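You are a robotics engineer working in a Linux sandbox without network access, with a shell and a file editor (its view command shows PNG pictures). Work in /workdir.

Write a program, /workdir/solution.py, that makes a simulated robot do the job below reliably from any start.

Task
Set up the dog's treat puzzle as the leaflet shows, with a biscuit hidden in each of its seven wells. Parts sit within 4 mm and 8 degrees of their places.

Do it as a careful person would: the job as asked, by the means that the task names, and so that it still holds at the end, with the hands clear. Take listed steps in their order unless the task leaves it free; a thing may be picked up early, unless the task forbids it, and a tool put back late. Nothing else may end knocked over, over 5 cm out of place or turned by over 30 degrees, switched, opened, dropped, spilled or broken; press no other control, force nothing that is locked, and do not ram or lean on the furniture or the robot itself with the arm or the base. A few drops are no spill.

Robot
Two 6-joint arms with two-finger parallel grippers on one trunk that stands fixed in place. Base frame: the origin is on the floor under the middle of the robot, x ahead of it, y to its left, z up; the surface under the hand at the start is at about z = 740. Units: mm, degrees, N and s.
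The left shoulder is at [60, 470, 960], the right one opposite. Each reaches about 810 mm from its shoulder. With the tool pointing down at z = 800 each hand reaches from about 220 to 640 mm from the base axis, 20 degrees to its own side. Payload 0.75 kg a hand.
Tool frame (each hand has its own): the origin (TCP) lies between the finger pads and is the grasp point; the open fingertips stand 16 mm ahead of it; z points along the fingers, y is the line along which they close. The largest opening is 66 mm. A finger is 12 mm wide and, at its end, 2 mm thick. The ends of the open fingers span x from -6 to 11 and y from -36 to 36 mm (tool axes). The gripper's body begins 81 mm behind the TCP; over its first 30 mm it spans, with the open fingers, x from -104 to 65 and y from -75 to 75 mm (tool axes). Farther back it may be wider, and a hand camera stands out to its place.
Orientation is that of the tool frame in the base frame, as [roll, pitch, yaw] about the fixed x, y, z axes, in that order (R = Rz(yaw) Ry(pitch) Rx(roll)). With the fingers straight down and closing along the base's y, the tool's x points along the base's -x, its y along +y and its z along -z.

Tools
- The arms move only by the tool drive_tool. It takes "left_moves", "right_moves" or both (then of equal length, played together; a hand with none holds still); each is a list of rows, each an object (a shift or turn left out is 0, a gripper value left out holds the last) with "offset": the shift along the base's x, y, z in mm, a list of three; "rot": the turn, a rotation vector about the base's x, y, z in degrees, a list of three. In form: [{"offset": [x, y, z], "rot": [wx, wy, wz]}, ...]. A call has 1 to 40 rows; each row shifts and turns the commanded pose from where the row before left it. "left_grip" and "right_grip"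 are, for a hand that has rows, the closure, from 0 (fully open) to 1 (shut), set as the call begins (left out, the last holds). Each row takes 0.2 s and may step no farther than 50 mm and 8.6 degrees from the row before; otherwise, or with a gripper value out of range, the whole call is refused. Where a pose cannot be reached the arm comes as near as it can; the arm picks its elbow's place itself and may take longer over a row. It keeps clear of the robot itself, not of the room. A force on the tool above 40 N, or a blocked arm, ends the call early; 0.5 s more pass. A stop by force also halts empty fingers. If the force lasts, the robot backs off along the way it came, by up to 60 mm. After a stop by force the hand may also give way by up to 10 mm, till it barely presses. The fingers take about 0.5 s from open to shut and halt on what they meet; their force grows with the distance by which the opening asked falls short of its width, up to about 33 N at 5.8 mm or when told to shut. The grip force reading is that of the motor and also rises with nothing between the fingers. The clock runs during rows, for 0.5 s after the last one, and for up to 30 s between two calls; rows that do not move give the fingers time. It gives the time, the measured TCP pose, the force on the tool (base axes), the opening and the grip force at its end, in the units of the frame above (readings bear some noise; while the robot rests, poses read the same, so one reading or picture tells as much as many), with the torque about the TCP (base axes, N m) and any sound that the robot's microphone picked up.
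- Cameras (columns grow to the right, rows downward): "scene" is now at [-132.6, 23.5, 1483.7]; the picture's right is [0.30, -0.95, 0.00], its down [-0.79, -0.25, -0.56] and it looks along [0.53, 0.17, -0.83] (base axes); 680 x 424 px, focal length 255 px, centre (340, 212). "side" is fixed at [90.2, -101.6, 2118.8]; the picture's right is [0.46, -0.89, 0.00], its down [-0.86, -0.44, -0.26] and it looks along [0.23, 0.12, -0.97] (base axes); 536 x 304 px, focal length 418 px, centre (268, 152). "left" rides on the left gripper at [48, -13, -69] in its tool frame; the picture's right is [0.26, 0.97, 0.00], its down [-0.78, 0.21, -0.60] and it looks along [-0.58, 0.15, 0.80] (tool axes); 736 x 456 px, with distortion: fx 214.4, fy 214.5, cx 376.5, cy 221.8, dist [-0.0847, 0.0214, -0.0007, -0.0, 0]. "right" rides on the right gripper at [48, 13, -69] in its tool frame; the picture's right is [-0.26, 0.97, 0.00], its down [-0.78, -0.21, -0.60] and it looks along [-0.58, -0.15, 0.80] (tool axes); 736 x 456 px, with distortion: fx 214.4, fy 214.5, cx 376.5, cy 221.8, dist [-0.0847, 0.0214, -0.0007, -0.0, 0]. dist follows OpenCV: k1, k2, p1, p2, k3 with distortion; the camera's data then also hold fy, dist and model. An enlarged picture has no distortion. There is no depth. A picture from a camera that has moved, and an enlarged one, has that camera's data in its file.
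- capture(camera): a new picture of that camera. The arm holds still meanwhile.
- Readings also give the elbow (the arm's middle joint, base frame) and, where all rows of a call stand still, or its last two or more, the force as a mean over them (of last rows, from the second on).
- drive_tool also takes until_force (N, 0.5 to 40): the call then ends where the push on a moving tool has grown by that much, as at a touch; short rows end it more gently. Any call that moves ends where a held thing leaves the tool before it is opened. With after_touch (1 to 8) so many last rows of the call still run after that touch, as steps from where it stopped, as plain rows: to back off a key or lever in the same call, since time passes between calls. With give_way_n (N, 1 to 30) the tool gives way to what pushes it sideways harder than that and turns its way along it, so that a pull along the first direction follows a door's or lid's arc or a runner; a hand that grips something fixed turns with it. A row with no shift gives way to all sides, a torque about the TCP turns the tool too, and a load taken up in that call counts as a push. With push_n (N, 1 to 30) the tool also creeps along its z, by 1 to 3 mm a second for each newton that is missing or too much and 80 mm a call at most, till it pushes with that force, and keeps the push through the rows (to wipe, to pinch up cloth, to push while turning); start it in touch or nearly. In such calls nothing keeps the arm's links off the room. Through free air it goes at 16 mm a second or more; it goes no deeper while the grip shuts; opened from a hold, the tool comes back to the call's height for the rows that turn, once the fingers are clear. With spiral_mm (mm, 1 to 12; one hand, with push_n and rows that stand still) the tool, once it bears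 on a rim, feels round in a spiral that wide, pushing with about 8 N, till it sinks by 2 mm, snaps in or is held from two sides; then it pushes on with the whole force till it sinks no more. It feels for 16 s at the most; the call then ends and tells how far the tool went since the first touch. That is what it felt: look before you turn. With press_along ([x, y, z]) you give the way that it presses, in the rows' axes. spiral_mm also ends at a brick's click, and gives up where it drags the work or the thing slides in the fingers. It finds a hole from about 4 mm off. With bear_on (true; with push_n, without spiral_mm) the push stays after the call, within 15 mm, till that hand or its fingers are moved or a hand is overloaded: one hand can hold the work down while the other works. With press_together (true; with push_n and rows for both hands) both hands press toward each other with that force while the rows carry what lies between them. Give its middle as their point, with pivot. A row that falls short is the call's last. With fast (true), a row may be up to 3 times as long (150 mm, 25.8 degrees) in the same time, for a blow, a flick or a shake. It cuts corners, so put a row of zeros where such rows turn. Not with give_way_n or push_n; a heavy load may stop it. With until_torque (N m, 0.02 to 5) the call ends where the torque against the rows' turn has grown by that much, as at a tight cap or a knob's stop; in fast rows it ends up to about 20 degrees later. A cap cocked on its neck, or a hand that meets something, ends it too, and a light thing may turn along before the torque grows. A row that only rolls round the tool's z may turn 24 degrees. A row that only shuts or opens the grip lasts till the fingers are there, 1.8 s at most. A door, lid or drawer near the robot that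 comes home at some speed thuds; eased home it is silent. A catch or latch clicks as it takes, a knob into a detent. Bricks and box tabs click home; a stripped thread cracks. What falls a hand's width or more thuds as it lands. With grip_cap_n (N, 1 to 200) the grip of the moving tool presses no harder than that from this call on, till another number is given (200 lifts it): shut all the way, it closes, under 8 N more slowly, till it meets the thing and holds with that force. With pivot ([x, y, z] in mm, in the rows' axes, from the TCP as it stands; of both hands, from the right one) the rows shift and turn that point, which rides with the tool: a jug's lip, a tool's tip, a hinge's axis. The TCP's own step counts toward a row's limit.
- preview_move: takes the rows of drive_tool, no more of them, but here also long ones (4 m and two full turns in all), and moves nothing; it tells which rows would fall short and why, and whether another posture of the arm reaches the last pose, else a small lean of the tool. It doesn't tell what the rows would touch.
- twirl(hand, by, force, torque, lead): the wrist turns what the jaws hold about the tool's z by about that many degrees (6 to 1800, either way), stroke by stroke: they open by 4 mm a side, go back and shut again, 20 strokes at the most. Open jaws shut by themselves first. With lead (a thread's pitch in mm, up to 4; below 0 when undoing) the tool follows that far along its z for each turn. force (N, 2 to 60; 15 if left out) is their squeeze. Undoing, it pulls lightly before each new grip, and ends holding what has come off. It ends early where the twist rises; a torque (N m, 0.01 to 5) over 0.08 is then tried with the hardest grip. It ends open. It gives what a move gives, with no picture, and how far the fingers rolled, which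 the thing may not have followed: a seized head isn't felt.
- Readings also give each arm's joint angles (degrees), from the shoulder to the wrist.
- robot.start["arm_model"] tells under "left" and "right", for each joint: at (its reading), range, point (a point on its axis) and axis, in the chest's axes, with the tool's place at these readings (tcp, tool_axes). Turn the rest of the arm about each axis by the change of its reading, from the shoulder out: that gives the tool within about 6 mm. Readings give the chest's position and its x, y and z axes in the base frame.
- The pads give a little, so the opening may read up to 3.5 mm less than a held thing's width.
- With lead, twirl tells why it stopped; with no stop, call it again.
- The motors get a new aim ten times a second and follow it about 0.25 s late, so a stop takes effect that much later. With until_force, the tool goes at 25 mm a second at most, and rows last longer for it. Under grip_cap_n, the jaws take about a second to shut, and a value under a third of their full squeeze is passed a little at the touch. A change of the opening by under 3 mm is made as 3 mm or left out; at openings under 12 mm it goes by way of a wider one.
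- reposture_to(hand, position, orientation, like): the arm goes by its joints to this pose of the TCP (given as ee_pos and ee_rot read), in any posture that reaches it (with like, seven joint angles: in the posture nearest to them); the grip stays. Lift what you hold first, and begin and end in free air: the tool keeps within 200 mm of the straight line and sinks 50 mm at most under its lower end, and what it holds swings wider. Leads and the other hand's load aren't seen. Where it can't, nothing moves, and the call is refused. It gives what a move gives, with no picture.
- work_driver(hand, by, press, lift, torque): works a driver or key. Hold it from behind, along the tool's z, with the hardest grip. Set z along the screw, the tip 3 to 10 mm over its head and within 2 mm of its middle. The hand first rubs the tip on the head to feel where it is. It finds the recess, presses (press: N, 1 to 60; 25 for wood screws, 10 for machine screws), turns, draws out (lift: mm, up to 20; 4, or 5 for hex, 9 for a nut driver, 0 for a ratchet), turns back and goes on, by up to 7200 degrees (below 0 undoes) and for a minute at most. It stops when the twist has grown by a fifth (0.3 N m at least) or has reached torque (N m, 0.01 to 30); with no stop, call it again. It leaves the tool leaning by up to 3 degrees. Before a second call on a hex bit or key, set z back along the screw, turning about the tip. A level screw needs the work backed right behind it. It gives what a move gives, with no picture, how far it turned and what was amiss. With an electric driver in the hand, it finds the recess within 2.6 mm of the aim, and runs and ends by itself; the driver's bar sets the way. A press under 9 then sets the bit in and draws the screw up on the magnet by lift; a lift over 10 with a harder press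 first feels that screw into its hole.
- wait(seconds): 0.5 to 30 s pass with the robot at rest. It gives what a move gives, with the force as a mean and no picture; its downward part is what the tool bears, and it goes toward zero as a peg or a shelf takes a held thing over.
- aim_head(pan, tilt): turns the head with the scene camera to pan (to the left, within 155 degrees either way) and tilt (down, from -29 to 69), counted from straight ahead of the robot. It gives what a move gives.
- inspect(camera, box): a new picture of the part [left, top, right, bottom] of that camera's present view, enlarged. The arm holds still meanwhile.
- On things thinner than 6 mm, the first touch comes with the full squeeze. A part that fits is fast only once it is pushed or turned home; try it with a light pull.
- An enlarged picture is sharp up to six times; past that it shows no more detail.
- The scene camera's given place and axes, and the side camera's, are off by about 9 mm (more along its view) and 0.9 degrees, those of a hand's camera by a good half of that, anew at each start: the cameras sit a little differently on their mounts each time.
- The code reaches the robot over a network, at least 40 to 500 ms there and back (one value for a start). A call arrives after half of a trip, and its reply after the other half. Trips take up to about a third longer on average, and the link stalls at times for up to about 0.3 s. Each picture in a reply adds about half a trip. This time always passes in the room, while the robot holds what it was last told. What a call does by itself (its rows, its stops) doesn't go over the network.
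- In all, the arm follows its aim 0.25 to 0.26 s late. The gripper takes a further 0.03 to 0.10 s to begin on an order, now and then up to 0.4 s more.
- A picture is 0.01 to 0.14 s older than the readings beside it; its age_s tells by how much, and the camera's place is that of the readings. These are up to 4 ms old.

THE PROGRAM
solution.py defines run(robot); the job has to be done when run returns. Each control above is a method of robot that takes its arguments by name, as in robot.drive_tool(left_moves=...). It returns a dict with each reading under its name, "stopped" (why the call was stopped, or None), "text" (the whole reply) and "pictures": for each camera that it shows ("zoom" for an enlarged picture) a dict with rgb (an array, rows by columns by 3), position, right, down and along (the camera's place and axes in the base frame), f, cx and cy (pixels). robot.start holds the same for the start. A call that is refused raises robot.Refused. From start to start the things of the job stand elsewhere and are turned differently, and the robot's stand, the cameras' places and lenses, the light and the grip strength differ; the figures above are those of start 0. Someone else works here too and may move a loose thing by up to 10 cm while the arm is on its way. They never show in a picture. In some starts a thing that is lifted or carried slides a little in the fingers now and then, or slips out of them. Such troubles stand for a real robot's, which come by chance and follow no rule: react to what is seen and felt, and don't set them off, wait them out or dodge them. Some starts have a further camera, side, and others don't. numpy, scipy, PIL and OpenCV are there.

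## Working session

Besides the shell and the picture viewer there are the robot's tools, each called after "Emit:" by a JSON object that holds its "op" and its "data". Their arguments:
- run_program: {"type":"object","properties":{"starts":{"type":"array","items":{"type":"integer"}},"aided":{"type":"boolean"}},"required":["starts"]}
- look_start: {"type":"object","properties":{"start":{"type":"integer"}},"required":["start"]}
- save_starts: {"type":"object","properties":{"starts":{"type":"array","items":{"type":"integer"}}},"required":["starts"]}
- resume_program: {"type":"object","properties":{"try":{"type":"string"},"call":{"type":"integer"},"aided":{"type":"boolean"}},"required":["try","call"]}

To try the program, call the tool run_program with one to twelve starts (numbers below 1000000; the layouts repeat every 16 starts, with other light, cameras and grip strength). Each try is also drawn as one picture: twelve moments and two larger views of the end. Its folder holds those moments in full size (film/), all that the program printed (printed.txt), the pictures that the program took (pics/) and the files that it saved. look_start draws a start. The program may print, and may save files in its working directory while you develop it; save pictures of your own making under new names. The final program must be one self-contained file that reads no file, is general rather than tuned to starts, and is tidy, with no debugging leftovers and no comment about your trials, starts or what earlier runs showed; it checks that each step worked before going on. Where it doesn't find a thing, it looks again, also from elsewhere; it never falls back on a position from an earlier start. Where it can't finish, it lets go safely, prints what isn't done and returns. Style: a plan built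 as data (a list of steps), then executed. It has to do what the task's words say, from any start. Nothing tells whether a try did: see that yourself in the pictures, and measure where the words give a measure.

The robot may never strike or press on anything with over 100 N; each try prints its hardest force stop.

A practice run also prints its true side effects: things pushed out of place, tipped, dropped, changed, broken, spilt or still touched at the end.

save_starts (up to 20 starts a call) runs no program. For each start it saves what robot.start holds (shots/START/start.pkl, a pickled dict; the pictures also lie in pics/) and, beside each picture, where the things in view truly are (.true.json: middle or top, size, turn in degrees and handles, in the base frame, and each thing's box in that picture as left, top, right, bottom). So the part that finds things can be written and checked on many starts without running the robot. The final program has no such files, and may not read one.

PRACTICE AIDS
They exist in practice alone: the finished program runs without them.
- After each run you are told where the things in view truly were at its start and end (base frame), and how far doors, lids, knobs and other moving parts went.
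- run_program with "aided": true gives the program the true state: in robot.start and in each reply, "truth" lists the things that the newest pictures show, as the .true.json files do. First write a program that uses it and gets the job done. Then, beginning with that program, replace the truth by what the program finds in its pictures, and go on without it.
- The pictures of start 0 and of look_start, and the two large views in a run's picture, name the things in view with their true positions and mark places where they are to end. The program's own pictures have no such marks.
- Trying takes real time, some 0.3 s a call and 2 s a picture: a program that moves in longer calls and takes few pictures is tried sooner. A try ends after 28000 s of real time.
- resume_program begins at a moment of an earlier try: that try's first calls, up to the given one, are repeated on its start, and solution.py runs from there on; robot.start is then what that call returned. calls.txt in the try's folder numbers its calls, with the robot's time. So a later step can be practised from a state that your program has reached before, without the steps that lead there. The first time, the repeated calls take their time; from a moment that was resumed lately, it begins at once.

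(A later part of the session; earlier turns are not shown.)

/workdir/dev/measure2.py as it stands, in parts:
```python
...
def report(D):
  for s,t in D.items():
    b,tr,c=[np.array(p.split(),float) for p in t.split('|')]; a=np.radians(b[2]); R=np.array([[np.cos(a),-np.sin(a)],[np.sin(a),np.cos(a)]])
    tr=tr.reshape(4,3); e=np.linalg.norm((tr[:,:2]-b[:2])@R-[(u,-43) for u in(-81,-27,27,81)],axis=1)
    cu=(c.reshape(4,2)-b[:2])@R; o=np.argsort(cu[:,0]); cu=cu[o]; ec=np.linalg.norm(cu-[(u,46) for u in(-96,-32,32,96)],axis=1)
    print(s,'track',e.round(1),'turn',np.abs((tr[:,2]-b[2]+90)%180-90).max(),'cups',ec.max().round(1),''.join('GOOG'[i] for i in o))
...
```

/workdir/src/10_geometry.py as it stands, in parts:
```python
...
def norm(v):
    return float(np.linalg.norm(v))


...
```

Emit:
{"op": "run_program", "data": {"starts": [140,141,142,143,144,145,146,147,148,149,150,151]}}

```text
start 140: the program ran to its end; ended at 888 s after 358 calls; force stops 0; side effects: none; picture: runs/037_start140/film.png
truly, at the start (base frame, mm): dog puzzle board middle [502.0, 33.0, 759.0], turned -90.0 degrees; round dog biscuit middle [390.0, -421.0, 747.0], turned -143.0 degrees; round dog biscuit middle [358.0, -8.0, 747.0], turned -75.0 degrees; round dog biscuit middle [498.0, -297.0, 754.0], turned -41.0 degrees; round dog biscuit middle [342.0, 70.0, 747.0], turned 180.0 degrees; round dog biscuit middle [452.0, -230.0, 754.0], turned 90.0 degrees; round dog biscuit middle [570.0, -383.0, 747.0], turned 12.0 degrees; round dog biscuit middle [726.0, -237.0, 747.0], turned -155.0 degrees; blue sliding cover middle [526.0, 230.0, 760.0], turned 131.0 degrees; red sliding cover middle [364.0, 437.0, 753.0], turned -146.0 degrees; yellow sliding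 cover middle [366.0, 234.0, 760.0], turned -148.0 degrees; bone stop block middle [647.0, 153.0, 754.0], turned -101.0 degrees; green hiding cup middle [496.0, 343.0, 769.0], turned -122.0 degrees; orange hiding cup middle [672.0, 422.0, 762.0], turned -177.0 degrees; orange hiding cup middle [486.0, -428.0, 762.0], turned -52.0 degrees; green hiding cup middle [309.0, -282.0, 762.0], turned 24.0 degrees
truly, at the end (base frame, mm): dog puzzle board middle [502.0, 33.0, 759.0], turned -90.0 degrees; round dog biscuit middle [547.0, 66.0, 757.0], turned -113.0 degrees; round dog biscuit middle [547.0, 130.0, 757.0], turned -56.0 degrees; round dog biscuit middle [547.0, -64.0, 757.0], turned 7.0 degrees; round dog biscuit middle [459.0, 114.0, 757.0], turned -130.0 degrees; round dog biscuit middle [458.0, 6.0, 757.0], turned 22.0 degrees; round dog biscuit middle [547.0, 2.0, 757.0], turned -163.0 degrees; blue sliding cover middle [460.0, 115.0, 781.0], turned 90.0 degrees; red sliding cover middle [460.0, 62.0, 781.0], turned 90.0 degrees; yellow sliding cover middle [459.0, 9.0, 781.0], turned -90.0 degrees; bone stop block middle [459.0, -48.0, 782.0], turned 90.0 degrees; green hiding cup middle [547.0, 129.0, 790.0], turned -143.0 degrees; orange hiding cup middle [549.0, 64.0, 790.0], turned 121.0 degrees; orange hiding cup middle [547.0, 0.0, 790.0], turned 60.0 degrees; green hiding cup middle [547.0, -63.0, 790.0], turned -47.0 degrees; cover mat middle [490.0, 300.0, 743.0], turned -90.0 degrees

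start 141: the program ran to its end; ended at 1026 s after 385 calls; force stops 0; side effects: none; picture: runs/037_start141/film.png
truly, at the start (base frame, mm): dog puzzle board middle [475.0, -13.0, 759.0], turned -83.0 degrees; round dog biscuit middle [328.0, -59.0, 747.0], turned -17.0 degrees; round dog biscuit middle [399.0, -491.0, 747.0], turned 17.0 degrees; round dog biscuit middle [302.0, -130.0, 747.0], turned -116.0 degrees; round dog biscuit middle [274.0, -264.0, 747.0], turned -23.0 degrees; round dog biscuit middle [402.0, -280.0, 754.0], turned 90.0 degrees; round dog biscuit middle [395.0, -386.0, 752.0], turned -177.0 degrees; round dog biscuit middle [441.0, -545.0, 747.0], turned 139.0 degrees; blue sliding cover middle [487.0, 180.0, 760.0], turned 25.0 degrees; red sliding cover middle [310.0, 201.0, 760.0], turned -116.0 degrees; yellow sliding cover middle [319.0, 76.0, 753.0], turned -5.0 degrees; bone stop block middle [465.0, 461.0, 754.0], turned -98.0 degrees; green hiding cup middle [557.0, 292.0, 769.0], turned -9.0 degrees; orange hiding cup middle [638.0, 392.0, 762.0], turned -68.0 degrees; orange hiding cup middle [536.0, -378.0, 769.0], turned 39.0 degrees; green hiding cup middle [552.0, -215.0, 769.0], turned 76.0 degrees
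truly, at the end (base frame, mm): dog puzzle board middle [475.0, -13.0, 759.0], turned -83.0 degrees; round dog biscuit middle [509.0, 88.0, 757.0], turned 0.0 degrees; round dog biscuit middle [523.0, -41.0, 757.0], turned -5.0 degrees; round dog biscuit middle [421.0, 62.0, 757.0], turned -49.0 degrees; round dog biscuit middle [532.0, -104.0, 757.0], turned -128.0 degrees; round dog biscuit middle [427.0, 8.0, 757.0], turned 65.0 degrees; round dog biscuit middle [516.0, 25.0, 757.0], turned -110.0 degrees; round dog biscuit middle [435.0, -45.0, 757.0], turned 176.0 degrees; blue sliding cover middle [421.0, 63.0, 781.0], turned -83.0 degrees; red sliding cover middle [428.0, 10.0, 781.0], turned -83.0 degrees; yellow sliding cover middle [436.0, -42.0, 781.0], turned -83.0 degrees; bone stop block middle [441.0, -99.0, 782.0], turned 97.0 degrees; green hiding cup middle [508.0, 88.0, 790.0], turned -30.0 degrees; orange hiding cup middle [517.0, 25.0, 790.0], turned -102.0 degrees; orange hiding cup middle [524.0, -40.0, 790.0], turned 50.0 degrees; green hiding cup middle [532.0, -104.0, 790.0], turned 83.0 degrees

start 142: the program ran to its end; ended at 799 s after 339 calls; force stops 0; side effects: none; picture: runs/037_start142/film.png
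truly, at the start (base frame, mm): dog puzzle board middle [446.0, 11.0, 759.0], turned -90.0 degrees; round dog biscuit middle [451.0, -475.0, 747.0], turned -103.0 degrees; round dog biscuit middle [272.0, -142.0, 747.0], turned -76.0 degrees; round dog biscuit middle [318.0, -19.0, 747.0], turned -52.0 degrees; round dog biscuit middle [286.0, 85.0, 747.0], turned -48.0 degrees; round dog biscuit middle [402.0, -280.0, 754.0], turned 90.0 degrees; round dog biscuit middle [317.0, -322.0, 754.0], turned -39.0 degrees; round dog biscuit middle [645.0, -482.0, 747.0], turned 153.0 degrees; blue sliding cover middle [440.0, 205.0, 760.0], turned -90.0 degrees; red sliding cover middle [309.0, 223.0, 760.0], turned -83.0 degrees; yellow sliding cover middle [461.0, 445.0, 753.0], turned -112.0 degrees; bone stop block middle [340.0, 348.0, 760.0], turned -77.0 degrees; green hiding cup middle [554.0, 360.0, 766.0], turned 1.0 degrees; orange hiding cup middle [604.0, 126.0, 762.0], turned 80.0 degrees; orange hiding cup middle [506.0, -302.0, 769.0], turned -149.0 degrees; green hiding cup middle [603.0, 51.0, 762.0], turned -32.0 degrees
truly, at the end (base frame, mm): dog puzzle board middle [446.0, 11.0, 759.0], turned -90.0 degrees; round dog biscuit middle [402.0, -17.0, 757.0], turned -93.0 degrees; round dog biscuit middle [491.0, 43.0, 757.0], turned -38.0 degrees; round dog biscuit middle [492.0, 107.0, 757.0], turned -28.0 degrees; round dog biscuit middle [491.0, -22.0, 757.0], turned 161.0 degrees; round dog biscuit middle [490.0, -86.0, 757.0], turned -28.0 degrees; round dog biscuit middle [402.0, 37.0, 757.0], turned 173.0 degrees; blue sliding cover middle [405.0, 93.0, 781.0], turned -90.0 degrees; red sliding cover middle [403.0, 40.0, 781.0], turned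 90.0 degrees; yellow sliding cover middle [402.0, -13.0, 781.0], turned -90.0 degrees; bone stop block middle [403.0, -68.0, 782.0], turned -89.0 degrees; green hiding cup middle [493.0, 107.0, 790.0], turned -83.0 degrees; orange hiding cup middle [492.0, 43.0, 790.0], turned 48.0 degrees; orange hiding cup middle [492.0, -21.0, 790.0], turned -116.0 degrees; green hiding cup middle [492.0, -85.0, 790.0], turned -82.0 degrees; biscuit mat middle [440.0, -280.0, 743.0], turned -90.0 degrees

start 143: the program ran to its end; ended at 912 s after 388 calls; force stops 0; side effects: none; picture: runs/037_start143/film.png
truly, at the start (base frame, mm): dog puzzle board middle [450.0, -110.0, 759.0], turned -90.0 degrees; round dog biscuit middle [277.0, -447.0, 747.0], turned -28.0 degrees; round dog biscuit middle [563.0, -524.0, 747.0], turned -125.0 degrees; round dog biscuit middle [354.0, -371.0, 754.0], turned 107.0 degrees; round dog biscuit middle [532.0, -288.0, 754.0], turned -49.0 degrees; round dog biscuit middle [402.0, -380.0, 754.0], turned 90.0 degrees; round dog biscuit middle [632.0, -304.0, 747.0], turned -70.0 degrees; round dog biscuit middle [676.0, -487.0, 747.0], turned -94.0 degrees; blue sliding cover middle [519.0, 131.0, 760.0], turned 77.0 degrees; red sliding cover middle [518.0, 218.0, 760.0], turned -178.0 degrees; yellow sliding cover middle [310.0, -129.0, 753.0], turned -17.0 degrees; bone stop block middle [413.0, 213.0, 761.0], turned -70.0 degrees; green hiding cup middle [377.0, 299.0, 762.0], turned -53.0 degrees; orange hiding cup middle [301.0, -22.0, 762.0], turned -37.0 degrees; orange hiding cup middle [344.0, -272.0, 768.0], turned 166.0 degrees; green hiding cup middle [619.0, -167.0, 762.0], turned 175.0 degrees
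truly, at the end (base frame, mm): dog puzzle board middle [450.0, -109.0, 759.0], turned -90.0 degrees; round dog biscuit middle [494.0, -205.0, 757.0], turned -3.0 degrees; round dog biscuit middle [495.0, -78.0, 757.0], turned -73.0 degrees; round dog biscuit middle [405.0, -137.0, 757.0], turned 96.0 degrees; round dog biscuit middle [407.0, -83.0, 757.0], turned 83.0 degrees; round dog biscuit middle [495.0, -140.0, 757.0], turned -63.0 degrees; round dog biscuit middle [496.0, -14.0, 757.0], turned -42.0 degrees; blue sliding cover middle [407.0, -27.0, 781.0], turned 90.0 degrees; red sliding cover middle [407.0, -80.0, 781.0], turned 90.0 degrees; yellow sliding cover middle [407.0, -133.0, 781.0], turned -90.0 degrees; bone stop block middle [405.0, -191.0, 782.0], turned 90.0 degrees; green hiding cup middle [494.0, -206.0, 790.0], turned -92.0 degrees; orange hiding cup middle [495.0, -78.0, 790.0], turned -58.0 degrees; orange hiding cup middle [495.0, -142.0, 790.0], turned 97.0 degrees; green hiding cup middle [495.0, -14.0, 790.0], turned -154.0 degrees; biscuit mat middle [440.0, -380.0, 743.0], turned -90.0 degrees
Setback: the orange cup is not where it was

start 144: the program ran to its end; ended at 803 s after 349 calls; force stops 0; side effects: none; picture: runs/037_start144/film.png
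truly, at the start (base frame, mm): dog puzzle board middle [458.0, -20.0, 759.0], turned -89.0 degrees; round dog biscuit middle [302.0, -101.0, 747.0], turned 102.0 degrees; round dog biscuit middle [527.0, -290.0, 754.0], turned -160.0 degrees; round dog biscuit middle [297.0, -40.0, 747.0], turned -101.0 degrees; round dog biscuit middle [456.0, -317.0, 754.0], turned -144.0 degrees; round dog biscuit middle [402.0, -280.0, 754.0], turned 90.0 degrees; round dog biscuit middle [337.0, -145.0, 747.0], turned -177.0 degrees; round dog biscuit middle [418.0, -236.0, 754.0], turned 137.0 degrees; blue sliding cover middle [296.0, 189.0, 759.0], turned 117.0 degrees; red sliding cover middle [586.0, 297.0, 759.0], turned -25.0 degrees; yellow sliding cover middle [298.0, 96.0, 753.0], turned 115.0 degrees; bone stop block middle [440.0, 300.0, 761.0], turned -91.0 degrees; green hiding cup middle [597.0, 100.0, 762.0], turned -91.0 degrees; orange hiding cup middle [360.0, 445.0, 762.0], turned -4.0 degrees; orange hiding cup middle [601.0, -141.0, 762.0], turned -91.0 degrees; green hiding cup middle [280.0, -264.0, 762.0], turned 30.0 degrees
truly, at the end (base frame, mm): dog puzzle board middle [437.0, 18.0, 759.0], turned -89.0 degrees; round dog biscuit middle [392.0, 99.0, 757.0], turned 161.0 degrees; round dog biscuit middle [483.0, 49.0, 757.0], turned -90.0 degrees; round dog biscuit middle [483.0, 116.0, 757.0], turned -70.0 degrees; round dog biscuit middle [394.0, -11.0, 757.0], turned -152.0 degrees; round dog biscuit middle [483.0, -78.0, 757.0], turned 100.0 degrees; round dog biscuit middle [482.0, -15.0, 757.0], turned 145.0 degrees; round dog biscuit middle [392.0, 44.0, 757.0], turned 127.0 degrees; blue sliding cover middle [394.0, 99.0, 781.0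], turned -89.0 degrees; red sliding cover middle [393.0, 46.0, 781.0], turned -89.0 degrees; yellow sliding cover middle [395.0, -7.0, 781.0], turned 91.0 degrees; bone stop block middle [395.0, -62.0, 782.0], turned -89.0 degrees; green hiding cup middle [482.0, 114.0, 790.0], turned -80.0 degrees; orange hiding cup middle [483.0, 50.0, 790.0], turned -20.0 degrees; orange hiding cup middle [483.0, -14.0, 790.0], turned -22.0 degrees; green hiding cup middle [484.0, -78.0, 790.0], turned 29.0 degrees
Setback: stopped in row 15 (left hand): the held thing left the tool; the commanded pose is now the measured one

start 145: the program ran to its end; ended at 1005 s after 403 calls; force stops 0; side effects: none; picture: runs/037_start145/film.png
truly, at the start (base frame, mm): dog puzzle board middle [440.0, -57.0, 759.0], turned -89.0 degrees; round dog biscuit middle [458.0, -371.0, 754.0], turned -20.0 degrees; round dog biscuit middle [299.0, -487.0, 747.0], turned -125.0 degrees; round dog biscuit middle [507.0, -354.0, 754.0], turned -65.0 degrees; round dog biscuit middle [308.0, -174.0, 747.0], turned 131.0 degrees; round dog biscuit middle [402.0, -330.0, 754.0], turned 90.0 degrees; round dog biscuit middle [548.0, -520.0, 747.0], turned 123.0 degrees; round dog biscuit middle [293.0, -399.0, 747.0], turned 166.0 degrees; blue sliding cover middle [289.0, 274.0, 758.0], turned 89.0 degrees; red sliding cover middle [658.0, 337.0, 753.0], turned -134.0 degrees; yellow sliding cover middle [415.0, 144.0, 760.0], turned 136.0 degrees; bone stop block middle [502.0, 234.0, 761.0], turned -112.0 degrees; green hiding cup middle [699.0, 220.0, 762.0], turned -46.0 degrees; orange hiding cup middle [282.0, 59.0, 762.0], turned -97.0 degrees; orange hiding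 cup middle [375.0, -238.0, 769.0], turned -119.0 degrees; green hiding cup middle [631.0, -422.0, 762.0], turned -127.0 degrees
truly, at the end (base frame, mm): dog puzzle board middle [440.0, -56.0, 759.0], turned -88.0 degrees; round dog biscuit middle [484.0, -23.0, 757.0], turned 61.0 degrees; round dog biscuit middle [486.0, -88.0, 757.0], turned 8.0 degrees; round dog biscuit middle [394.0, 24.0, 757.0], turned -54.0 degrees; round dog biscuit middle [397.0, -30.0, 757.0], turned 98.0 degrees; round dog biscuit middle [397.0, -84.0, 757.0], turned 70.0 degrees; round dog biscuit middle [483.0, 40.0, 757.0], turned -140.0 degrees; round dog biscuit middle [490.0, -149.0, 757.0], turned 169.0 degrees; blue sliding cover middle [394.0, 25.0, 781.0], turned 92.0 degrees; red sliding cover middle [397.0, -28.0, 781.0], turned 92.0 degrees; yellow sliding cover middle [398.0, -81.0, 781.0], turned 92.0 degrees; bone stop block middle [398.0, -139.0, 782.0], turned 92.0 degrees; green hiding cup middle [483.0, 42.0, 790.0], turned -84.0 degrees; orange hiding cup middle [485.0, -24.0, 790.0], turned -116.0 degrees; orange hiding cup middle [487.0, -87.0, 790.0], turned -118.0 degrees; green hiding cup middle [488.0, -151.0, 790.0], turned -85.0 degrees

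start 146: the program ran to its end; ended at 1033 s after 375 calls; force stops 0; side effects: none; picture: runs/037_start146/film.png
truly, at the start (base frame, mm): dog puzzle board middle [444.0, 6.0, 759.0], turned -90.0 degrees; round dog biscuit middle [558.0, -169.0, 751.0], turned 157.0 degrees; round dog biscuit middle [473.0, -332.0, 754.0], turned -152.0 degrees; round dog biscuit middle [406.0, -470.0, 747.0], turned 121.0 degrees; round dog biscuit middle [527.0, -236.0, 754.0], turned 84.0 degrees; round dog biscuit middle [402.0, -280.0, 754.0], turned 90.0 degrees; round dog biscuit middle [290.0, -432.0, 747.0], turned -110.0 degrees; round dog biscuit middle [307.0, -80.0, 747.0], turned 148.0 degrees; blue sliding cover middle [304.0, 90.0, 753.0], turned 13.0 degrees; red sliding cover middle [530.0, 278.0, 760.0], turned 44.0 degrees; yellow sliding cover middle [344.0, 244.0, 760.0], turned -170.0 degrees; bone stop block middle [375.0, 369.0, 758.0], turned 66.0 degrees; green hiding cup middle [711.0, 240.0, 762.0], turned 35.0 degrees; orange hiding cup middle [560.0, 383.0, 762.0], turned 41.0 degrees; orange hiding cup middle [702.0, -342.0, 762.0], turned -113.0 degrees; green hiding cup middle [282.0, -177.0, 762.0], turned -68.0 degrees
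truly, at the end (base frame, mm): dog puzzle board middle [444.0, 6.0, 759.0], turned -89.0 degrees; round dog biscuit middle [400.0, 86.0, 757.0], turned 135.0 degrees; round dog biscuit middle [400.0, 33.0, 757.0], turned -121.0 degrees; round dog biscuit middle [491.0, -27.0, 757.0], turned 100.0 degrees; round dog biscuit middle [489.0, 38.0, 757.0], turned 158.0 degrees; round dog biscuit middle [401.0, -22.0, 757.0], turned 68.0 degrees; round dog biscuit middle [490.0, 103.0, 757.0], turned 174.0 degrees; blue sliding cover middle [402.0, 88.0, 781.0], turned -89.0 degrees; red sliding cover middle [400.0, 33.0, 781.0], turned 91.0 degrees; yellow sliding cover middle [401.0, -20.0, 781.0], turned 91.0 degrees; bone stop block middle [401.0, -75.0, 782.0], turned -89.0 degrees; green hiding cup middle [491.0, -89.0, 790.0], turned 11.0 degrees; orange hiding cup middle [489.0, 39.0, 790.0], turned -1.0 degrees; orange hiding cup middle [490.0, -25.0, 790.0], turned -60.0 degrees; green hiding cup middle [489.0, 103.0, 790.0], turned -54.0 degrees; biscuit mat middle [440.0, -280.0, 743.0], turned -90.0 degrees
Setback: stopped in row 6 (left hand): the held thing left the tool; the commanded pose is now the measured one

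start 147: the program ran to its end; ended at 875 s after 347 calls; force stops 0; side effects: none; picture: runs/037_start147/film.png
truly, at the start (base frame, mm): dog puzzle board middle [450.0, -10.0, 759.0], turned -90.0 degrees; round dog biscuit middle [340.0, -455.0, 747.0], turned 177.0 degrees; round dog biscuit middle [416.0, -213.0, 754.0], turned -108.0 degrees; round dog biscuit middle [269.0, -188.0, 747.0], turned 57.0 degrees; round dog biscuit middle [443.0, -391.0, 751.0], turned 70.0 degrees; round dog biscuit middle [402.0, -280.0, 754.0], turned 90.0 degrees; round dog biscuit middle [746.0, -461.0, 747.0], turned -108.0 degrees; round dog biscuit middle [526.0, -372.0, 754.0], turned 35.0 degrees; blue sliding cover middle [691.0, 418.0, 753.0], turned 65.0 degrees; red sliding cover middle [490.0, 162.0, 760.0], turned -93.0 degrees; yellow sliding cover middle [309.0, 94.0, 753.0], turned 135.0 degrees; bone stop block middle [682.0, 270.0, 754.0], turned -125.0 degrees; green hiding cup middle [445.0, 454.0, 762.0], turned 18.0 degrees; orange hiding cup middle [337.0, 175.0, 769.0], turned -177.0 degrees; orange hiding cup middle [472.0, -274.0, 769.0], turned -119.0 degrees; green hiding cup middle [618.0, -79.0, 762.0], turned -6.0 degrees
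truly, at the end (base frame, mm): dog puzzle board middle [450.0, -10.0, 759.0], turned -90.0 degrees; round dog biscuit middle [407.0, -37.0, 757.0], turned -174.0 degrees; round dog biscuit middle [495.0, 21.0, 757.0], turned -32.0 degrees; round dog biscuit middle [407.0, 17.0, 757.0], turned -45.0 degrees; round dog biscuit middle [496.0, -41.0, 757.0], turned 162.0 degrees; round dog biscuit middle [496.0, 87.0, 757.0], turned 70.0 degrees; round dog biscuit middle [495.0, -107.0, 757.0], turned -37.0 degrees; round dog biscuit middle [406.0, 71.0, 757.0], turned 15.0 degrees; blue sliding cover middle [406.0, 72.0, 781.0], turned 90.0 degrees; red sliding cover middle [406.0, 19.0, 781.0], turned -90.0 degrees; yellow sliding cover middle [408.0, -34.0, 781.0], turned 90.0 degrees; bone stop block middle [407.0, -91.0, 782.0], turned 90.0 degrees; green hiding cup middle [495.0, 87.0, 790.0], turned -23.0 degrees; orange hiding cup middle [496.0, 22.0, 790.0], turned -147.0 degrees; orange hiding cup middle [496.0, -41.0, 790.0], turned -111.0 degrees; green hiding cup middle [495.0, -106.0, 790.0], turned -34.0 degrees

start 148: the program ran to its end; ended at 979 s after 388 calls; force stops 0; side effects: none; picture: runs/037_start148/film.png
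truly, at the start (base frame, mm): dog puzzle board middle [561.0, -120.0, 759.0], turned -91.0 degrees; round dog biscuit middle [456.0, -577.0, 747.0], turned 113.0 degrees; round dog biscuit middle [631.0, -626.0, 747.0], turned -8.0 degrees; round dog biscuit middle [446.0, -357.0, 754.0], turned -34.0 degrees; round dog biscuit middle [408.0, -163.0, 747.0], turned -165.0 degrees; round dog biscuit middle [502.0, -380.0, 754.0], turned 90.0 degrees; round dog biscuit middle [648.0, -286.0, 754.0], turned 116.0 degrees; round dog biscuit middle [474.0, -488.0, 752.0], turned 84.0 degrees; blue sliding cover middle [725.0, 202.0, 753.0], turned 13.0 degrees; red sliding cover middle [587.0, 82.0, 760.0], turned -3.0 degrees; yellow sliding cover middle [421.0, 98.0, 760.0], turned 29.0 degrees; bone stop block middle [540.0, 195.0, 761.0], turned -90.0 degrees; green hiding cup middle [624.0, 310.0, 762.0], turned 159.0 degrees; orange hiding cup middle [479.0, 321.0, 762.0], turned 21.0 degrees; orange hiding cup middle [385.0, -350.0, 762.0], turned 89.0 degrees; green hiding cup middle [655.0, -458.0, 769.0], turned -61.0 degrees
truly, at the end (base frame, mm): dog puzzle board middle [561.0, -120.0, 759.0], turned -91.0 degrees; round dog biscuit middle [605.0, -217.0, 757.0], turned 172.0 degrees; round dog biscuit middle [518.0, -40.0, 757.0], turned 31.0 degrees; round dog biscuit middle [517.0, -147.0, 757.0], turned -33.0 degrees; round dog biscuit middle [606.0, -153.0, 757.0], turned 80.0 degrees; round dog biscuit middle [607.0, -89.0, 757.0], turned 124.0 degrees; round dog biscuit middle [608.0, -26.0, 757.0], turned -157.0 degrees; blue sliding cover middle [519.0, -39.0, 781.0], turned -91.0 degrees; red sliding cover middle [518.0, -92.0, 781.0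], turned -90.0 degrees; yellow sliding cover middle [518.0, -145.0, 781.0], turned 90.0 degrees; bone stop block middle [517.0, -200.0, 782.0], turned 89.0 degrees; green hiding cup middle [606.0, -218.0, 790.0], turned 108.0 degrees; orange hiding cup middle [606.0, -154.0, 790.0], turned -31.0 degrees; orange hiding cup middle [607.0, -89.0, 790.0], turned 39.0 degrees; green hiding cup middle [608.0, -25.0, 790.0], turned 9.0 degrees; biscuit mat middle [540.0, -380.0, 743.0], turned -90.0 degrees

start 149: the program ran to its end; ended at 950 s after 384 calls; force stops 0; side effects: none; picture: runs/037_start149/film.png
truly, at the start (base frame, mm): dog puzzle board middle [500.0, 90.0, 759.0], turned -90.0 degrees; round dog biscuit middle [592.0, -189.0, 754.0], turned 67.0 degrees; round dog biscuit middle [394.0, -401.0, 747.0], turned 98.0 degrees; round dog biscuit middle [492.0, -126.0, 754.0], turned 92.0 degrees; round dog biscuit middle [401.0, -92.0, 754.0], turned -165.0 degrees; round dog biscuit middle [452.0, -180.0, 754.0], turned 90.0 degrees; round dog biscuit middle [570.0, -133.0, 754.0], turned 62.0 degrees; round dog biscuit middle [342.0, -21.0, 747.0], turned -18.0 degrees; blue sliding cover middle [668.0, 268.0, 753.0], turned 98.0 degrees; red sliding cover middle [564.0, 295.0, 760.0], turned -28.0 degrees; yellow sliding cover middle [360.0, 58.0, 753.0], turned -27.0 degrees; bone stop block middle [583.0, 473.0, 758.0], turned 82.0 degrees; green hiding cup middle [389.0, 529.0, 762.0], turned -150.0 degrees; orange hiding cup middle [351.0, 172.0, 762.0], turned -58.0 degrees; orange hiding cup middle [478.0, -354.0, 762.0], turned -61.0 degrees; green hiding cup middle [719.0, -382.0, 762.0], turned -75.0 degrees
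truly, at the end (base frame, mm): dog puzzle board middle [500.0, 90.0, 759.0], turned -90.0 degrees; round dog biscuit middle [545.0, -6.0, 757.0], turned 107.0 degrees; round dog biscuit middle [544.0, 122.0, 757.0], turned 77.0 degrees; round dog biscuit middle [456.0, 171.0, 757.0], turned -105.0 degrees; round dog biscuit middle [547.0, 59.0, 757.0], turned 33.0 degrees; round dog biscuit middle [545.0, 186.0, 757.0], turned 11.0 degrees; blue sliding cover middle [458.0, 172.0, 781.0], turned 90.0 degrees; red sliding cover middle [458.0, 119.0, 781.0], turned -90.0 degrees; yellow sliding cover middle [458.0, 66.0, 781.0], turned -90.0 degrees; bone stop block middle [458.0, 10.0, 782.0], turned 90.0 degrees; green hiding cup middle [546.0, 186.0, 790.0], turned 169.0 degrees; orange hiding cup middle [546.0, 124.0, 790.0], turned -60.0 degrees; orange hiding cup middle [546.0, 59.0, 790.0], turned -11.0 degrees; green hiding cup middle [546.0, -6.0, 790.0], turned -44.0 degrees; cover mat middle [484.0, 357.0, 743.0], turned -89.0 degrees

start 150: the program ran to its end; ended at 972 s after 395 calls; force stops 0; side effects: none; picture: runs/037_start150/film.png
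truly, at the start (base frame, mm): dog puzzle board middle [474.0, -19.0, 759.0], turned -86.0 degrees; round dog biscuit middle [329.0, -375.0, 754.0], turned 59.0 degrees; round dog biscuit middle [605.0, -497.0, 747.0], turned 166.0 degrees; round dog biscuit middle [336.0, -467.0, 747.0], turned -31.0 degrees; round dog biscuit middle [324.0, -82.0, 747.0], turned 8.0 degrees; round dog biscuit middle [402.0, -280.0, 754.0], turned 90.0 degrees; round dog biscuit middle [275.0, -392.0, 747.0], turned 76.0 degrees; round dog biscuit middle [534.0, -476.0, 747.0], turned 98.0 degrees; blue sliding cover middle [318.0, 432.0, 753.0], turned 76.0 degrees; red sliding cover middle [319.0, 73.0, 753.0], turned -9.0 degrees; yellow sliding cover middle [350.0, 174.0, 760.0], turned -67.0 degrees; bone stop block middle [542.0, 254.0, 761.0], turned 129.0 degrees; green hiding cup middle [682.0, 463.0, 762.0], turned 117.0 degrees; orange hiding cup middle [441.0, 209.0, 769.0], turned -115.0 degrees; orange hiding cup middle [332.0, -298.0, 769.0], turned -24.0 degrees; green hiding cup middle [461.0, -227.0, 769.0], turned 16.0 degrees
truly, at the end (base frame, mm): dog puzzle board middle [474.0, -19.0, 759.0], turned -86.0 degrees; round dog biscuit middle [522.0, -49.0, 757.0], turned 164.0 degrees; round dog biscuit middle [434.0, -50.0, 757.0], turned -18.0 degrees; round dog biscuit middle [428.0, 3.0, 757.0], turned 94.0 degrees; round dog biscuit middle [527.0, -112.0, 757.0], turned -150.0 degrees; round dog biscuit middle [519.0, 16.0, 757.0], turned -159.0 degrees; blue sliding cover middle [424.0, 59.0, 781.0], turned 94.0 degrees; red sliding cover middle [428.0, 6.0, 781.0], turned -86.0 degrees; yellow sliding cover middle [433.0, -46.0, 781.0], turned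 -86.0 degrees; bone stop block middle [436.0, -104.0, 782.0], turned -86.0 degrees; green hiding cup middle [512.0, 81.0, 790.0], turned 124.0 degrees; orange hiding cup middle [516.0, 16.0, 790.0], turned -89.0 degrees; orange hiding cup middle [523.0, -48.0, 790.0], turned 53.0 degrees; green hiding cup middle [526.0, -112.0, 790.0], turned 22.0 degrees; biscuit mat middle [440.0, -280.0, 743.0], turned -90.0 degrees; cover mat middle [438.0, 241.0, 743.0], turned -94.0 degrees
Setback: stopped in row 11 (left hand): the held thing left the tool; the commanded pose is now the measured one

start 151: the program ran to its end; ended at 1041 s after 388 calls; force stops 0; side effects: none; picture: runs/037_start151/film.png
truly, at the start (base frame, mm): dog puzzle board middle [439.0, -5.0, 759.0], turned -97.0 degrees; round dog biscuit middle [283.0, -202.0, 747.0], turned -122.0 degrees; round dog biscuit middle [289.0, -37.0, 747.0], turned 57.0 degrees; round dog biscuit middle [579.0, -186.0, 751.0], turned -159.0 degrees; round dog biscuit middle [562.0, -337.0, 754.0], turned 34.0 degrees; round dog biscuit middle [402.0, -280.0, 754.0], turned 90.0 degrees; round dog biscuit middle [296.0, -101.0, 747.0], turned -88.0 degrees; round dog biscuit middle [487.0, -506.0, 747.0], turned 160.0 degrees; blue sliding cover middle [440.0, 205.0, 760.0], turned -90.0 degrees; red sliding cover middle [380.0, 469.0, 753.0], turned 88.0 degrees; yellow sliding cover middle [522.0, 215.0, 760.0], turned 78.0 degrees; bone stop block middle [440.0, 295.0, 761.0], turned -90.0 degrees; green hiding cup middle [705.0, 231.0, 762.0], turned -3.0 degrees; orange hiding cup middle [597.0, 53.0, 762.0], turned -75.0 degrees; orange hiding cup middle [341.0, -431.0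, 762.0], turned 58.0 degrees; green hiding cup middle [585.0, -82.0, 762.0], turned -9.0 degrees
truly, at the end (base frame, mm): dog puzzle board middle [439.0, -5.0, 759.0], turned -97.0 degrees; round dog biscuit middle [496.0, 85.0, 757.0], turned 89.0 degrees; round dog biscuit middle [472.0, -107.0, 757.0], turned -118.0 degrees; round dog biscuit middle [487.0, 20.0, 757.0], turned 82.0 degrees; round dog biscuit middle [393.0, -28.0, 757.0], turned 61.0 degrees; round dog biscuit middle [406.0, 82.0, 757.0], turned -34.0 degrees; round dog biscuit middle [398.0, 26.0, 757.0], turned 172.0 degrees; blue sliding cover middle [407.0, 80.0, 781.0], turned -97.0 degrees; red sliding cover middle [399.0, 28.0, 781.0], turned 83.0 degrees; yellow sliding cover middle [392.0, -26.0, 781.0], turned 83.0 degrees; bone stop block middle [387.0, -81.0, 782.0], turned 83.0 degrees; green hiding cup middle [472.0, -107.0, 790.0], turned 8.0 degrees; orange hiding cup middle [480.0, -42.0, 790.0], turned -83.0 degrees; orange hiding cup middle [488.0, 20.0, 790.0], turned -178.0 degrees; green hiding cup middle [497.0, 85.0, 790.0], turned -14.0 degrees; biscuit mat middle [440.0, -280.0, 743.0], turned -90.0 degrees
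Setback: the board is not where it was
```

```bash
cd /workdir; python3 - <<'EOF'
import sys; sys.path.insert(0,'dev')
from measure2 import *
report({140:"502 33 -90|460 115 90 460 62 90 459 9 -90 459 -48 90|547 129 549 64 547 0 547 -63",
141:"475 -13 -83|421 63 -83 428 10 -83 436 -42 -83 441 -99 97|508 88 517 25 524 -40 532 -104",
142:"446 11 -90|405 93 -90 403 40 90 402 -13 -90 403 -68 -89|493 107 492 43 492 -21 492 -85",
143:"450 -109 -90|407 -27 90 407 -80 90 407 -133 -90 405 -191 90|494 -206 495 -78 495 -142 495 -14",
144:"437 18 -89|394 99 -89 393 46 -89 395 -7 91 395 -62 -89|482 114 483 50 483 -14 484 -78",
145:"440 -56 -88|394 25 92 397 -28 92 398 -81 92 398 -139 92|483 42 485 -24 487 -87 488 -151",
146:"444 6 -89|402 88 -89 400 33 91 401 -20 91 401 -75 -89|491 -89 489 39 490 -25 489 103",
147:"450 -10 -90|406 72 90 406 19 -90 408 -34 90 407 -91 90|495 87 496 22 496 -41 495 -106",
148:"561 -120 -91|519 -39 -91 518 -92 -90 518 -145 90 517 -200 89|606 -218 606 -154 607 -89 608 -25",
149:"500 90 -90|458 172 90 458 119 -90 458 66 -90 458 10 90|546 186 546 124 546 59 546 -6",
150:"474 -19 -86|424 59 94 428 6 -86 433 -46 -86 436 -104 -86|512 81 516 16 523 -48 526 -112",
151:"439 -5 -97|407 80 -97 399 28 83 392 -26 83 387 -81 83|472 -107 480 -42 488 20 497 85"})
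W=np.array([(-81,-43),(-27,-43),(27,-43),(-96,46),(-32,46),(32,46),(96,46)])
D={140:"502 33 -90|547 66 547 130 547 -64 459 114 458 6 547 2",
142:"446 11 -90|402 -17 491 43 492 107 491 -22 490 -86 402 37",
143:"450 -109 -90|494 -205 495 -78 405 -137 407 -83 495 -140 496 -14",
146:"444 6 -89|400 86 400 33 491 -27 489 38 401 -22 490 103",
148:"561 -120 -91|605 -217 518 -40 517 -147 606 -153 607 -89 608 -26",
149:"500 90 -90|545 -6 544 122 456 171 547 59 545 186",
150:"474 -19 -86|522 -49 434 -50 428 3 527 -112 519 16",
151:"439 -5 -97|496 85 472 -107 487 20 393 -28 406 82 398 26"}
out=[]
for s,t in D.items():
    b,p=[np.array(x.split(),float) for x in t.split('|')]; a=np.radians(b[2]); R=np.array([[np.cos(a),-np.sin(a)],[np.sin(a),np.cos(a)]])
    q=(p.reshape(-1,2)-b[:2])@R; got={int(np.linalg.norm(W-x,axis=1).argmin()) for x in q}
    out.append(f"037_start{s}:{b[0]},{b[1]},{b[2]}:"+",".join(map(str,sorted(set(range(7))-got))))
print(" ".join(out)); open('/tmp/args','w').write(" ".join(out))
EOF
python3 dev/wells.py pics/m1.png $(cat /tmp/args); for s in 144 151; do ls runs/037_start$s/pics | grep "zoom.png\|scene.png" | tr '\n' ' '; echo; done;  ls runs/035_start135/pics | grep "zoom.png\|scene.png" | tr '\n' ' '
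```

```text
140 track [1.4 2.2 3.  0. ] turn 0.0 cups 1.4 GOOG
141 track [1.7 1.8 3.1 1.2] turn 0.0 cups 1.4 GOOG
142 track [2.2 2.  3.2 2. ] turn 1.0 cups 1.0 GOOG
143 track [1.  2.  3.  2.2] turn 0.0 cups 2.2 GOOG
144 track [1.6 1.8 2.8 1.8] turn 0.0 cups 1.1 GOOG
145 track [1.6 2.7 3.5 1.9] turn 0.0 cups 1.6 GOOG
146 track [3.  0.9 1.8 1.6] turn 0.0 cups 0.7 GOOG
147 track [1.4 2.2 3.2 0. ] turn 0.0 cups 1.4 GOOG
148 track [0.8 0.5 1.3 0.5] turn 1.0 cups 1.4 GOOG
149 track [1.4 2.2 3.2 1.4] turn 0.0 cups 2.0 GOOG
150 track [1.5 1.6 2.9 1.4] turn 0.0 cups 1.7 GOOG
151 track [1.  1.1 1.2 1. ] turn 0.0 cups 1.5 GOOG
037_start140:502.0,33.0,-90.0:1 037_start142:446.0,11.0,-90.0:0 037_start143:450.0,-109.0,-90.0:0 037_start146:444.0,6.0,-89.0:6 037_start148:561.0,-120.0,-91.0:1 037_start149:500.0,90.0,-90.0:1,2 037_start150:474.0,-19.0,-86.0:0,3 037_start151:439.0,-5.0,-97.0:5
000_scene.png 005_scene.png 006_zoom.png 008_scene.png 009_zoom.png 010_zoom.png 011_zoom.png 318_scene.png 319_zoom.png 321_scene.png 322_zoom.png 323_zoom.png 324_zoom.png 396_scene.png 397_zoom.png 
000_scene.png 005_scene.png 006_zoom.png 008_scene.png 009_zoom.png 010_zoom.png 011_zoom.png 396_scene.png 397_zoom.png 399_scene.png 400_zoom.png 401_zoom.png 402_zoom.png 439_scene.png 440_zoom.png 
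000_scene.png 005_scene.png 006_zoom.png 008_scene.png 009_zoom.png 010_zoom.png 011_zoom.png 385_scene.png 386_zoom.png 388_scene.png 389_zoom.png 390_zoom.png 391_zoom.png 424_scene.png 425_zoom.png 
```

View /workdir/pics/m1.png

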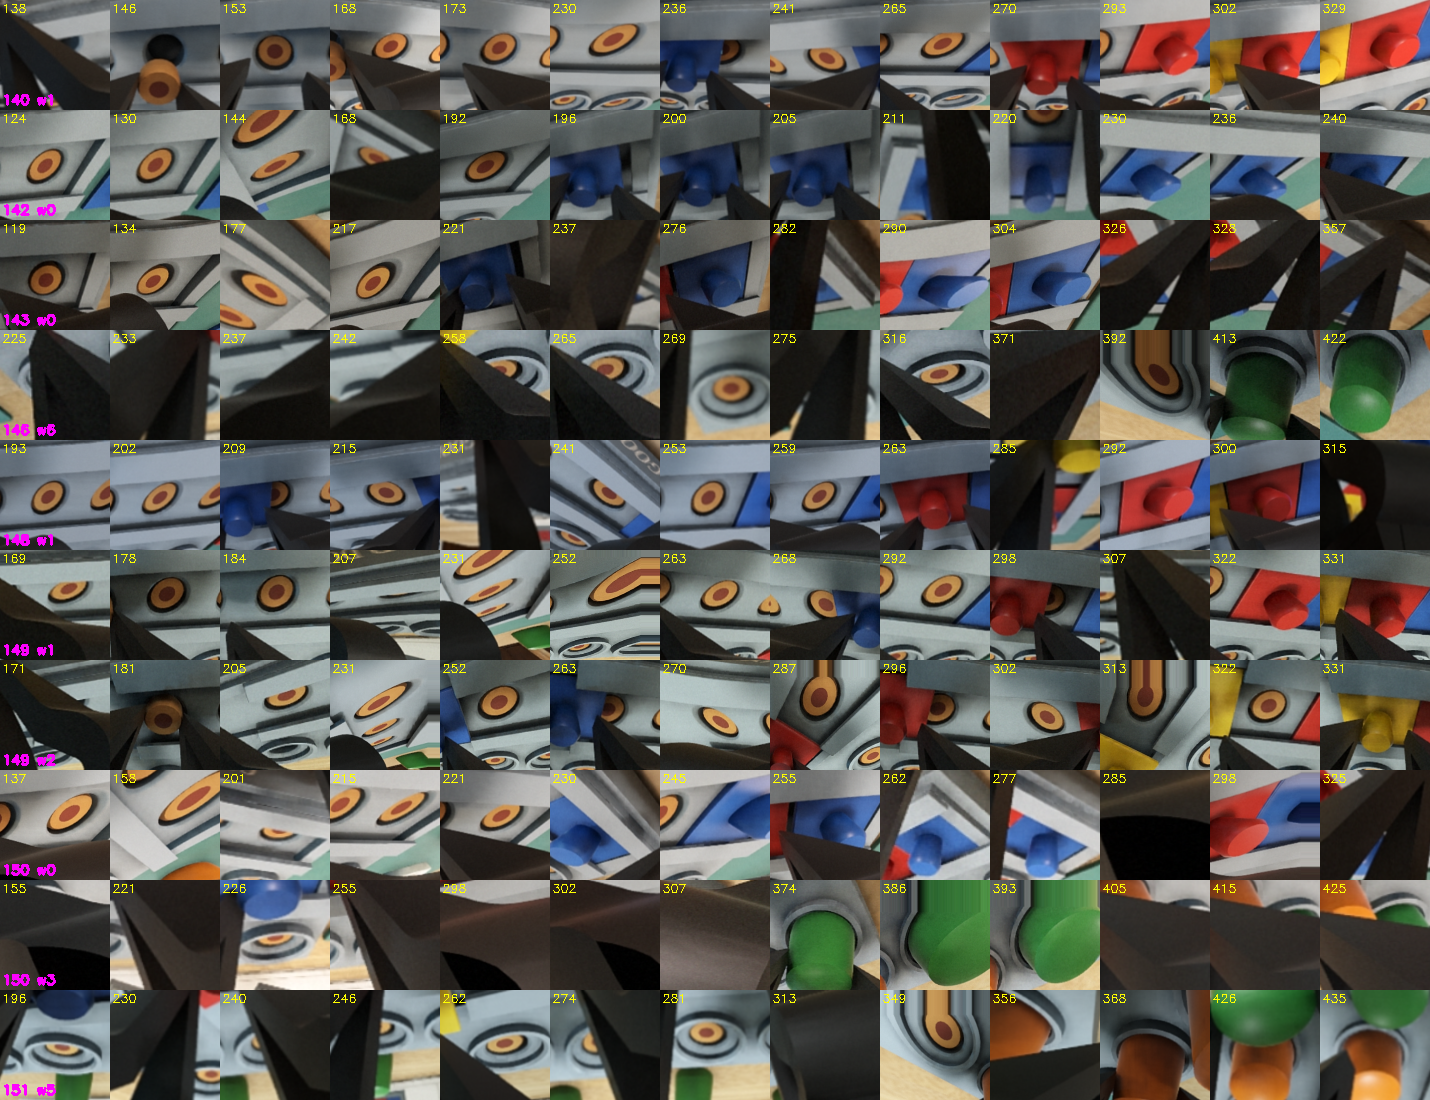

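View /workdir/runs/037_start144/film.png

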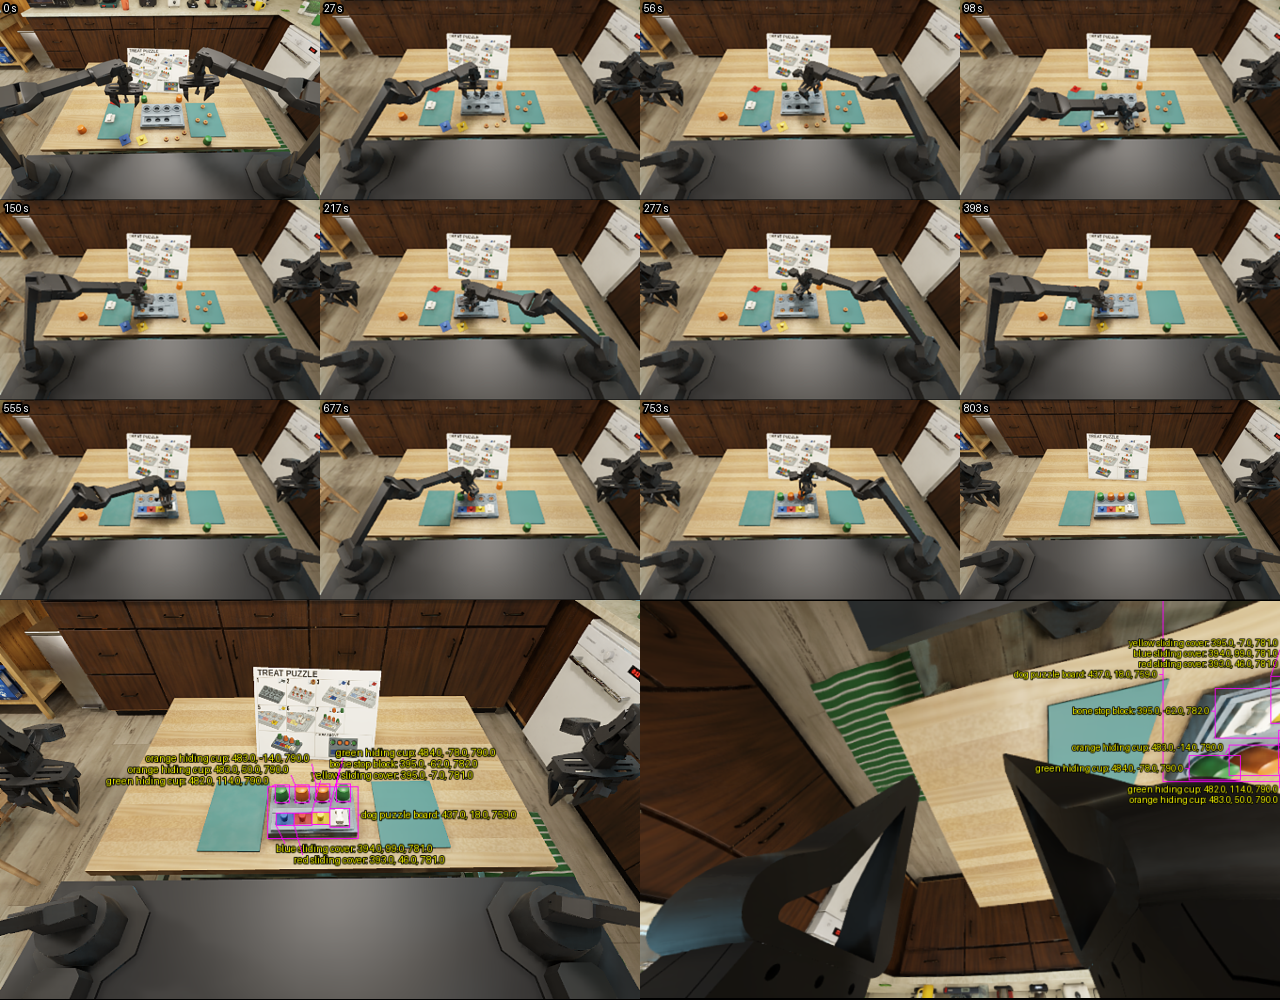

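```bash
cd /workdir; ls runs/037_start144/pics | grep png | sed -n 17,36p | tr '\n' ' '; echo; awk '$2>85 && $2<150' runs/037_start144/calls.txt | tr '\n' '|'; echo; ls runs/037_start151/pics | grep png | grep -B5 396_scene | tr '\n' ' '; echo; ls runs/035_start135/pics | grep png | grep -B5 385_scene | tr '\n' ' '; python3 - <<'EOF'
import cv2,numpy as np,glob,os
def sel(run,lo,hi): return [f for f in sorted(glob.glob(f'/workdir/runs/{run}/pics/*.png')) if lo<=int(os.path.basename(f)[:3])<=hi]
fs=sel('037_start144',38,62)[:6]+sel('037_start151',0,395)[-3:]+sel('035_start135',0,384)[-3:]
ims=[]
for f in fs:
    im=cv2.resize(cv2.imread(f),(490,304),interpolation=cv2.INTER_AREA); cv2.putText(im,f.split('/')[-3][-3:]+' '+os.path.basename(f)[:-4],(4,14),0,.5,(0,255,255),1); ims.append(im)
cv2.imwrite('pics/m1.png',np.vstack([np.hstack(ims[k:k+3]) for k in range(0,12,3)]))
EOF
```

```text
035_right.png 038_right.png 043_left.png 045_left.png 052_left.png 054_left.png 057_left.png 060_left.png 063_left.png 065_left.png 070_left.png 073_left.png 075_left.png 079_left.png 083_right.png 086_right.png 091_right.png 093_right.png 095_right.png 099_right.png 
29 92.0 s drive_tool|30 92.1 s capture|31 95.3 s drive_tool|32 95.4 s capture|33 97.7 s drive_tool|34 99.3 s drive_tool|35 101.7 s drive_tool|36 106.4 s drive_tool|37 106.5 s capture|38 110.5 s drive_tool|39 110.6 s capture|40 113.6 s drive_tool|41 113.8 s capture|42 116.6 s drive_tool|43 118.8 s drive_tool|44 118.9 s capture|45 124.8 s drive_tool|46 124.9 s capture|47 128.7 s drive_tool|48 128.8 s capture|49 131.1 s drive_tool|50 133.5 s drive_tool|51 138.9 s drive_tool|52 139.1 s capture|53 142.0 s drive_tool|54 142.1 s capture|55 145.5 s drive_tool|56 145.6 s capture|57 148.2 s drive_tool|
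373_left.png 375_left.png 379_left.png 382_left.png 385_left.png 396_scene.png 
359_left.png 364_left.png 369_left.png 371_left.png 373_left.png 385_scene.png 
```

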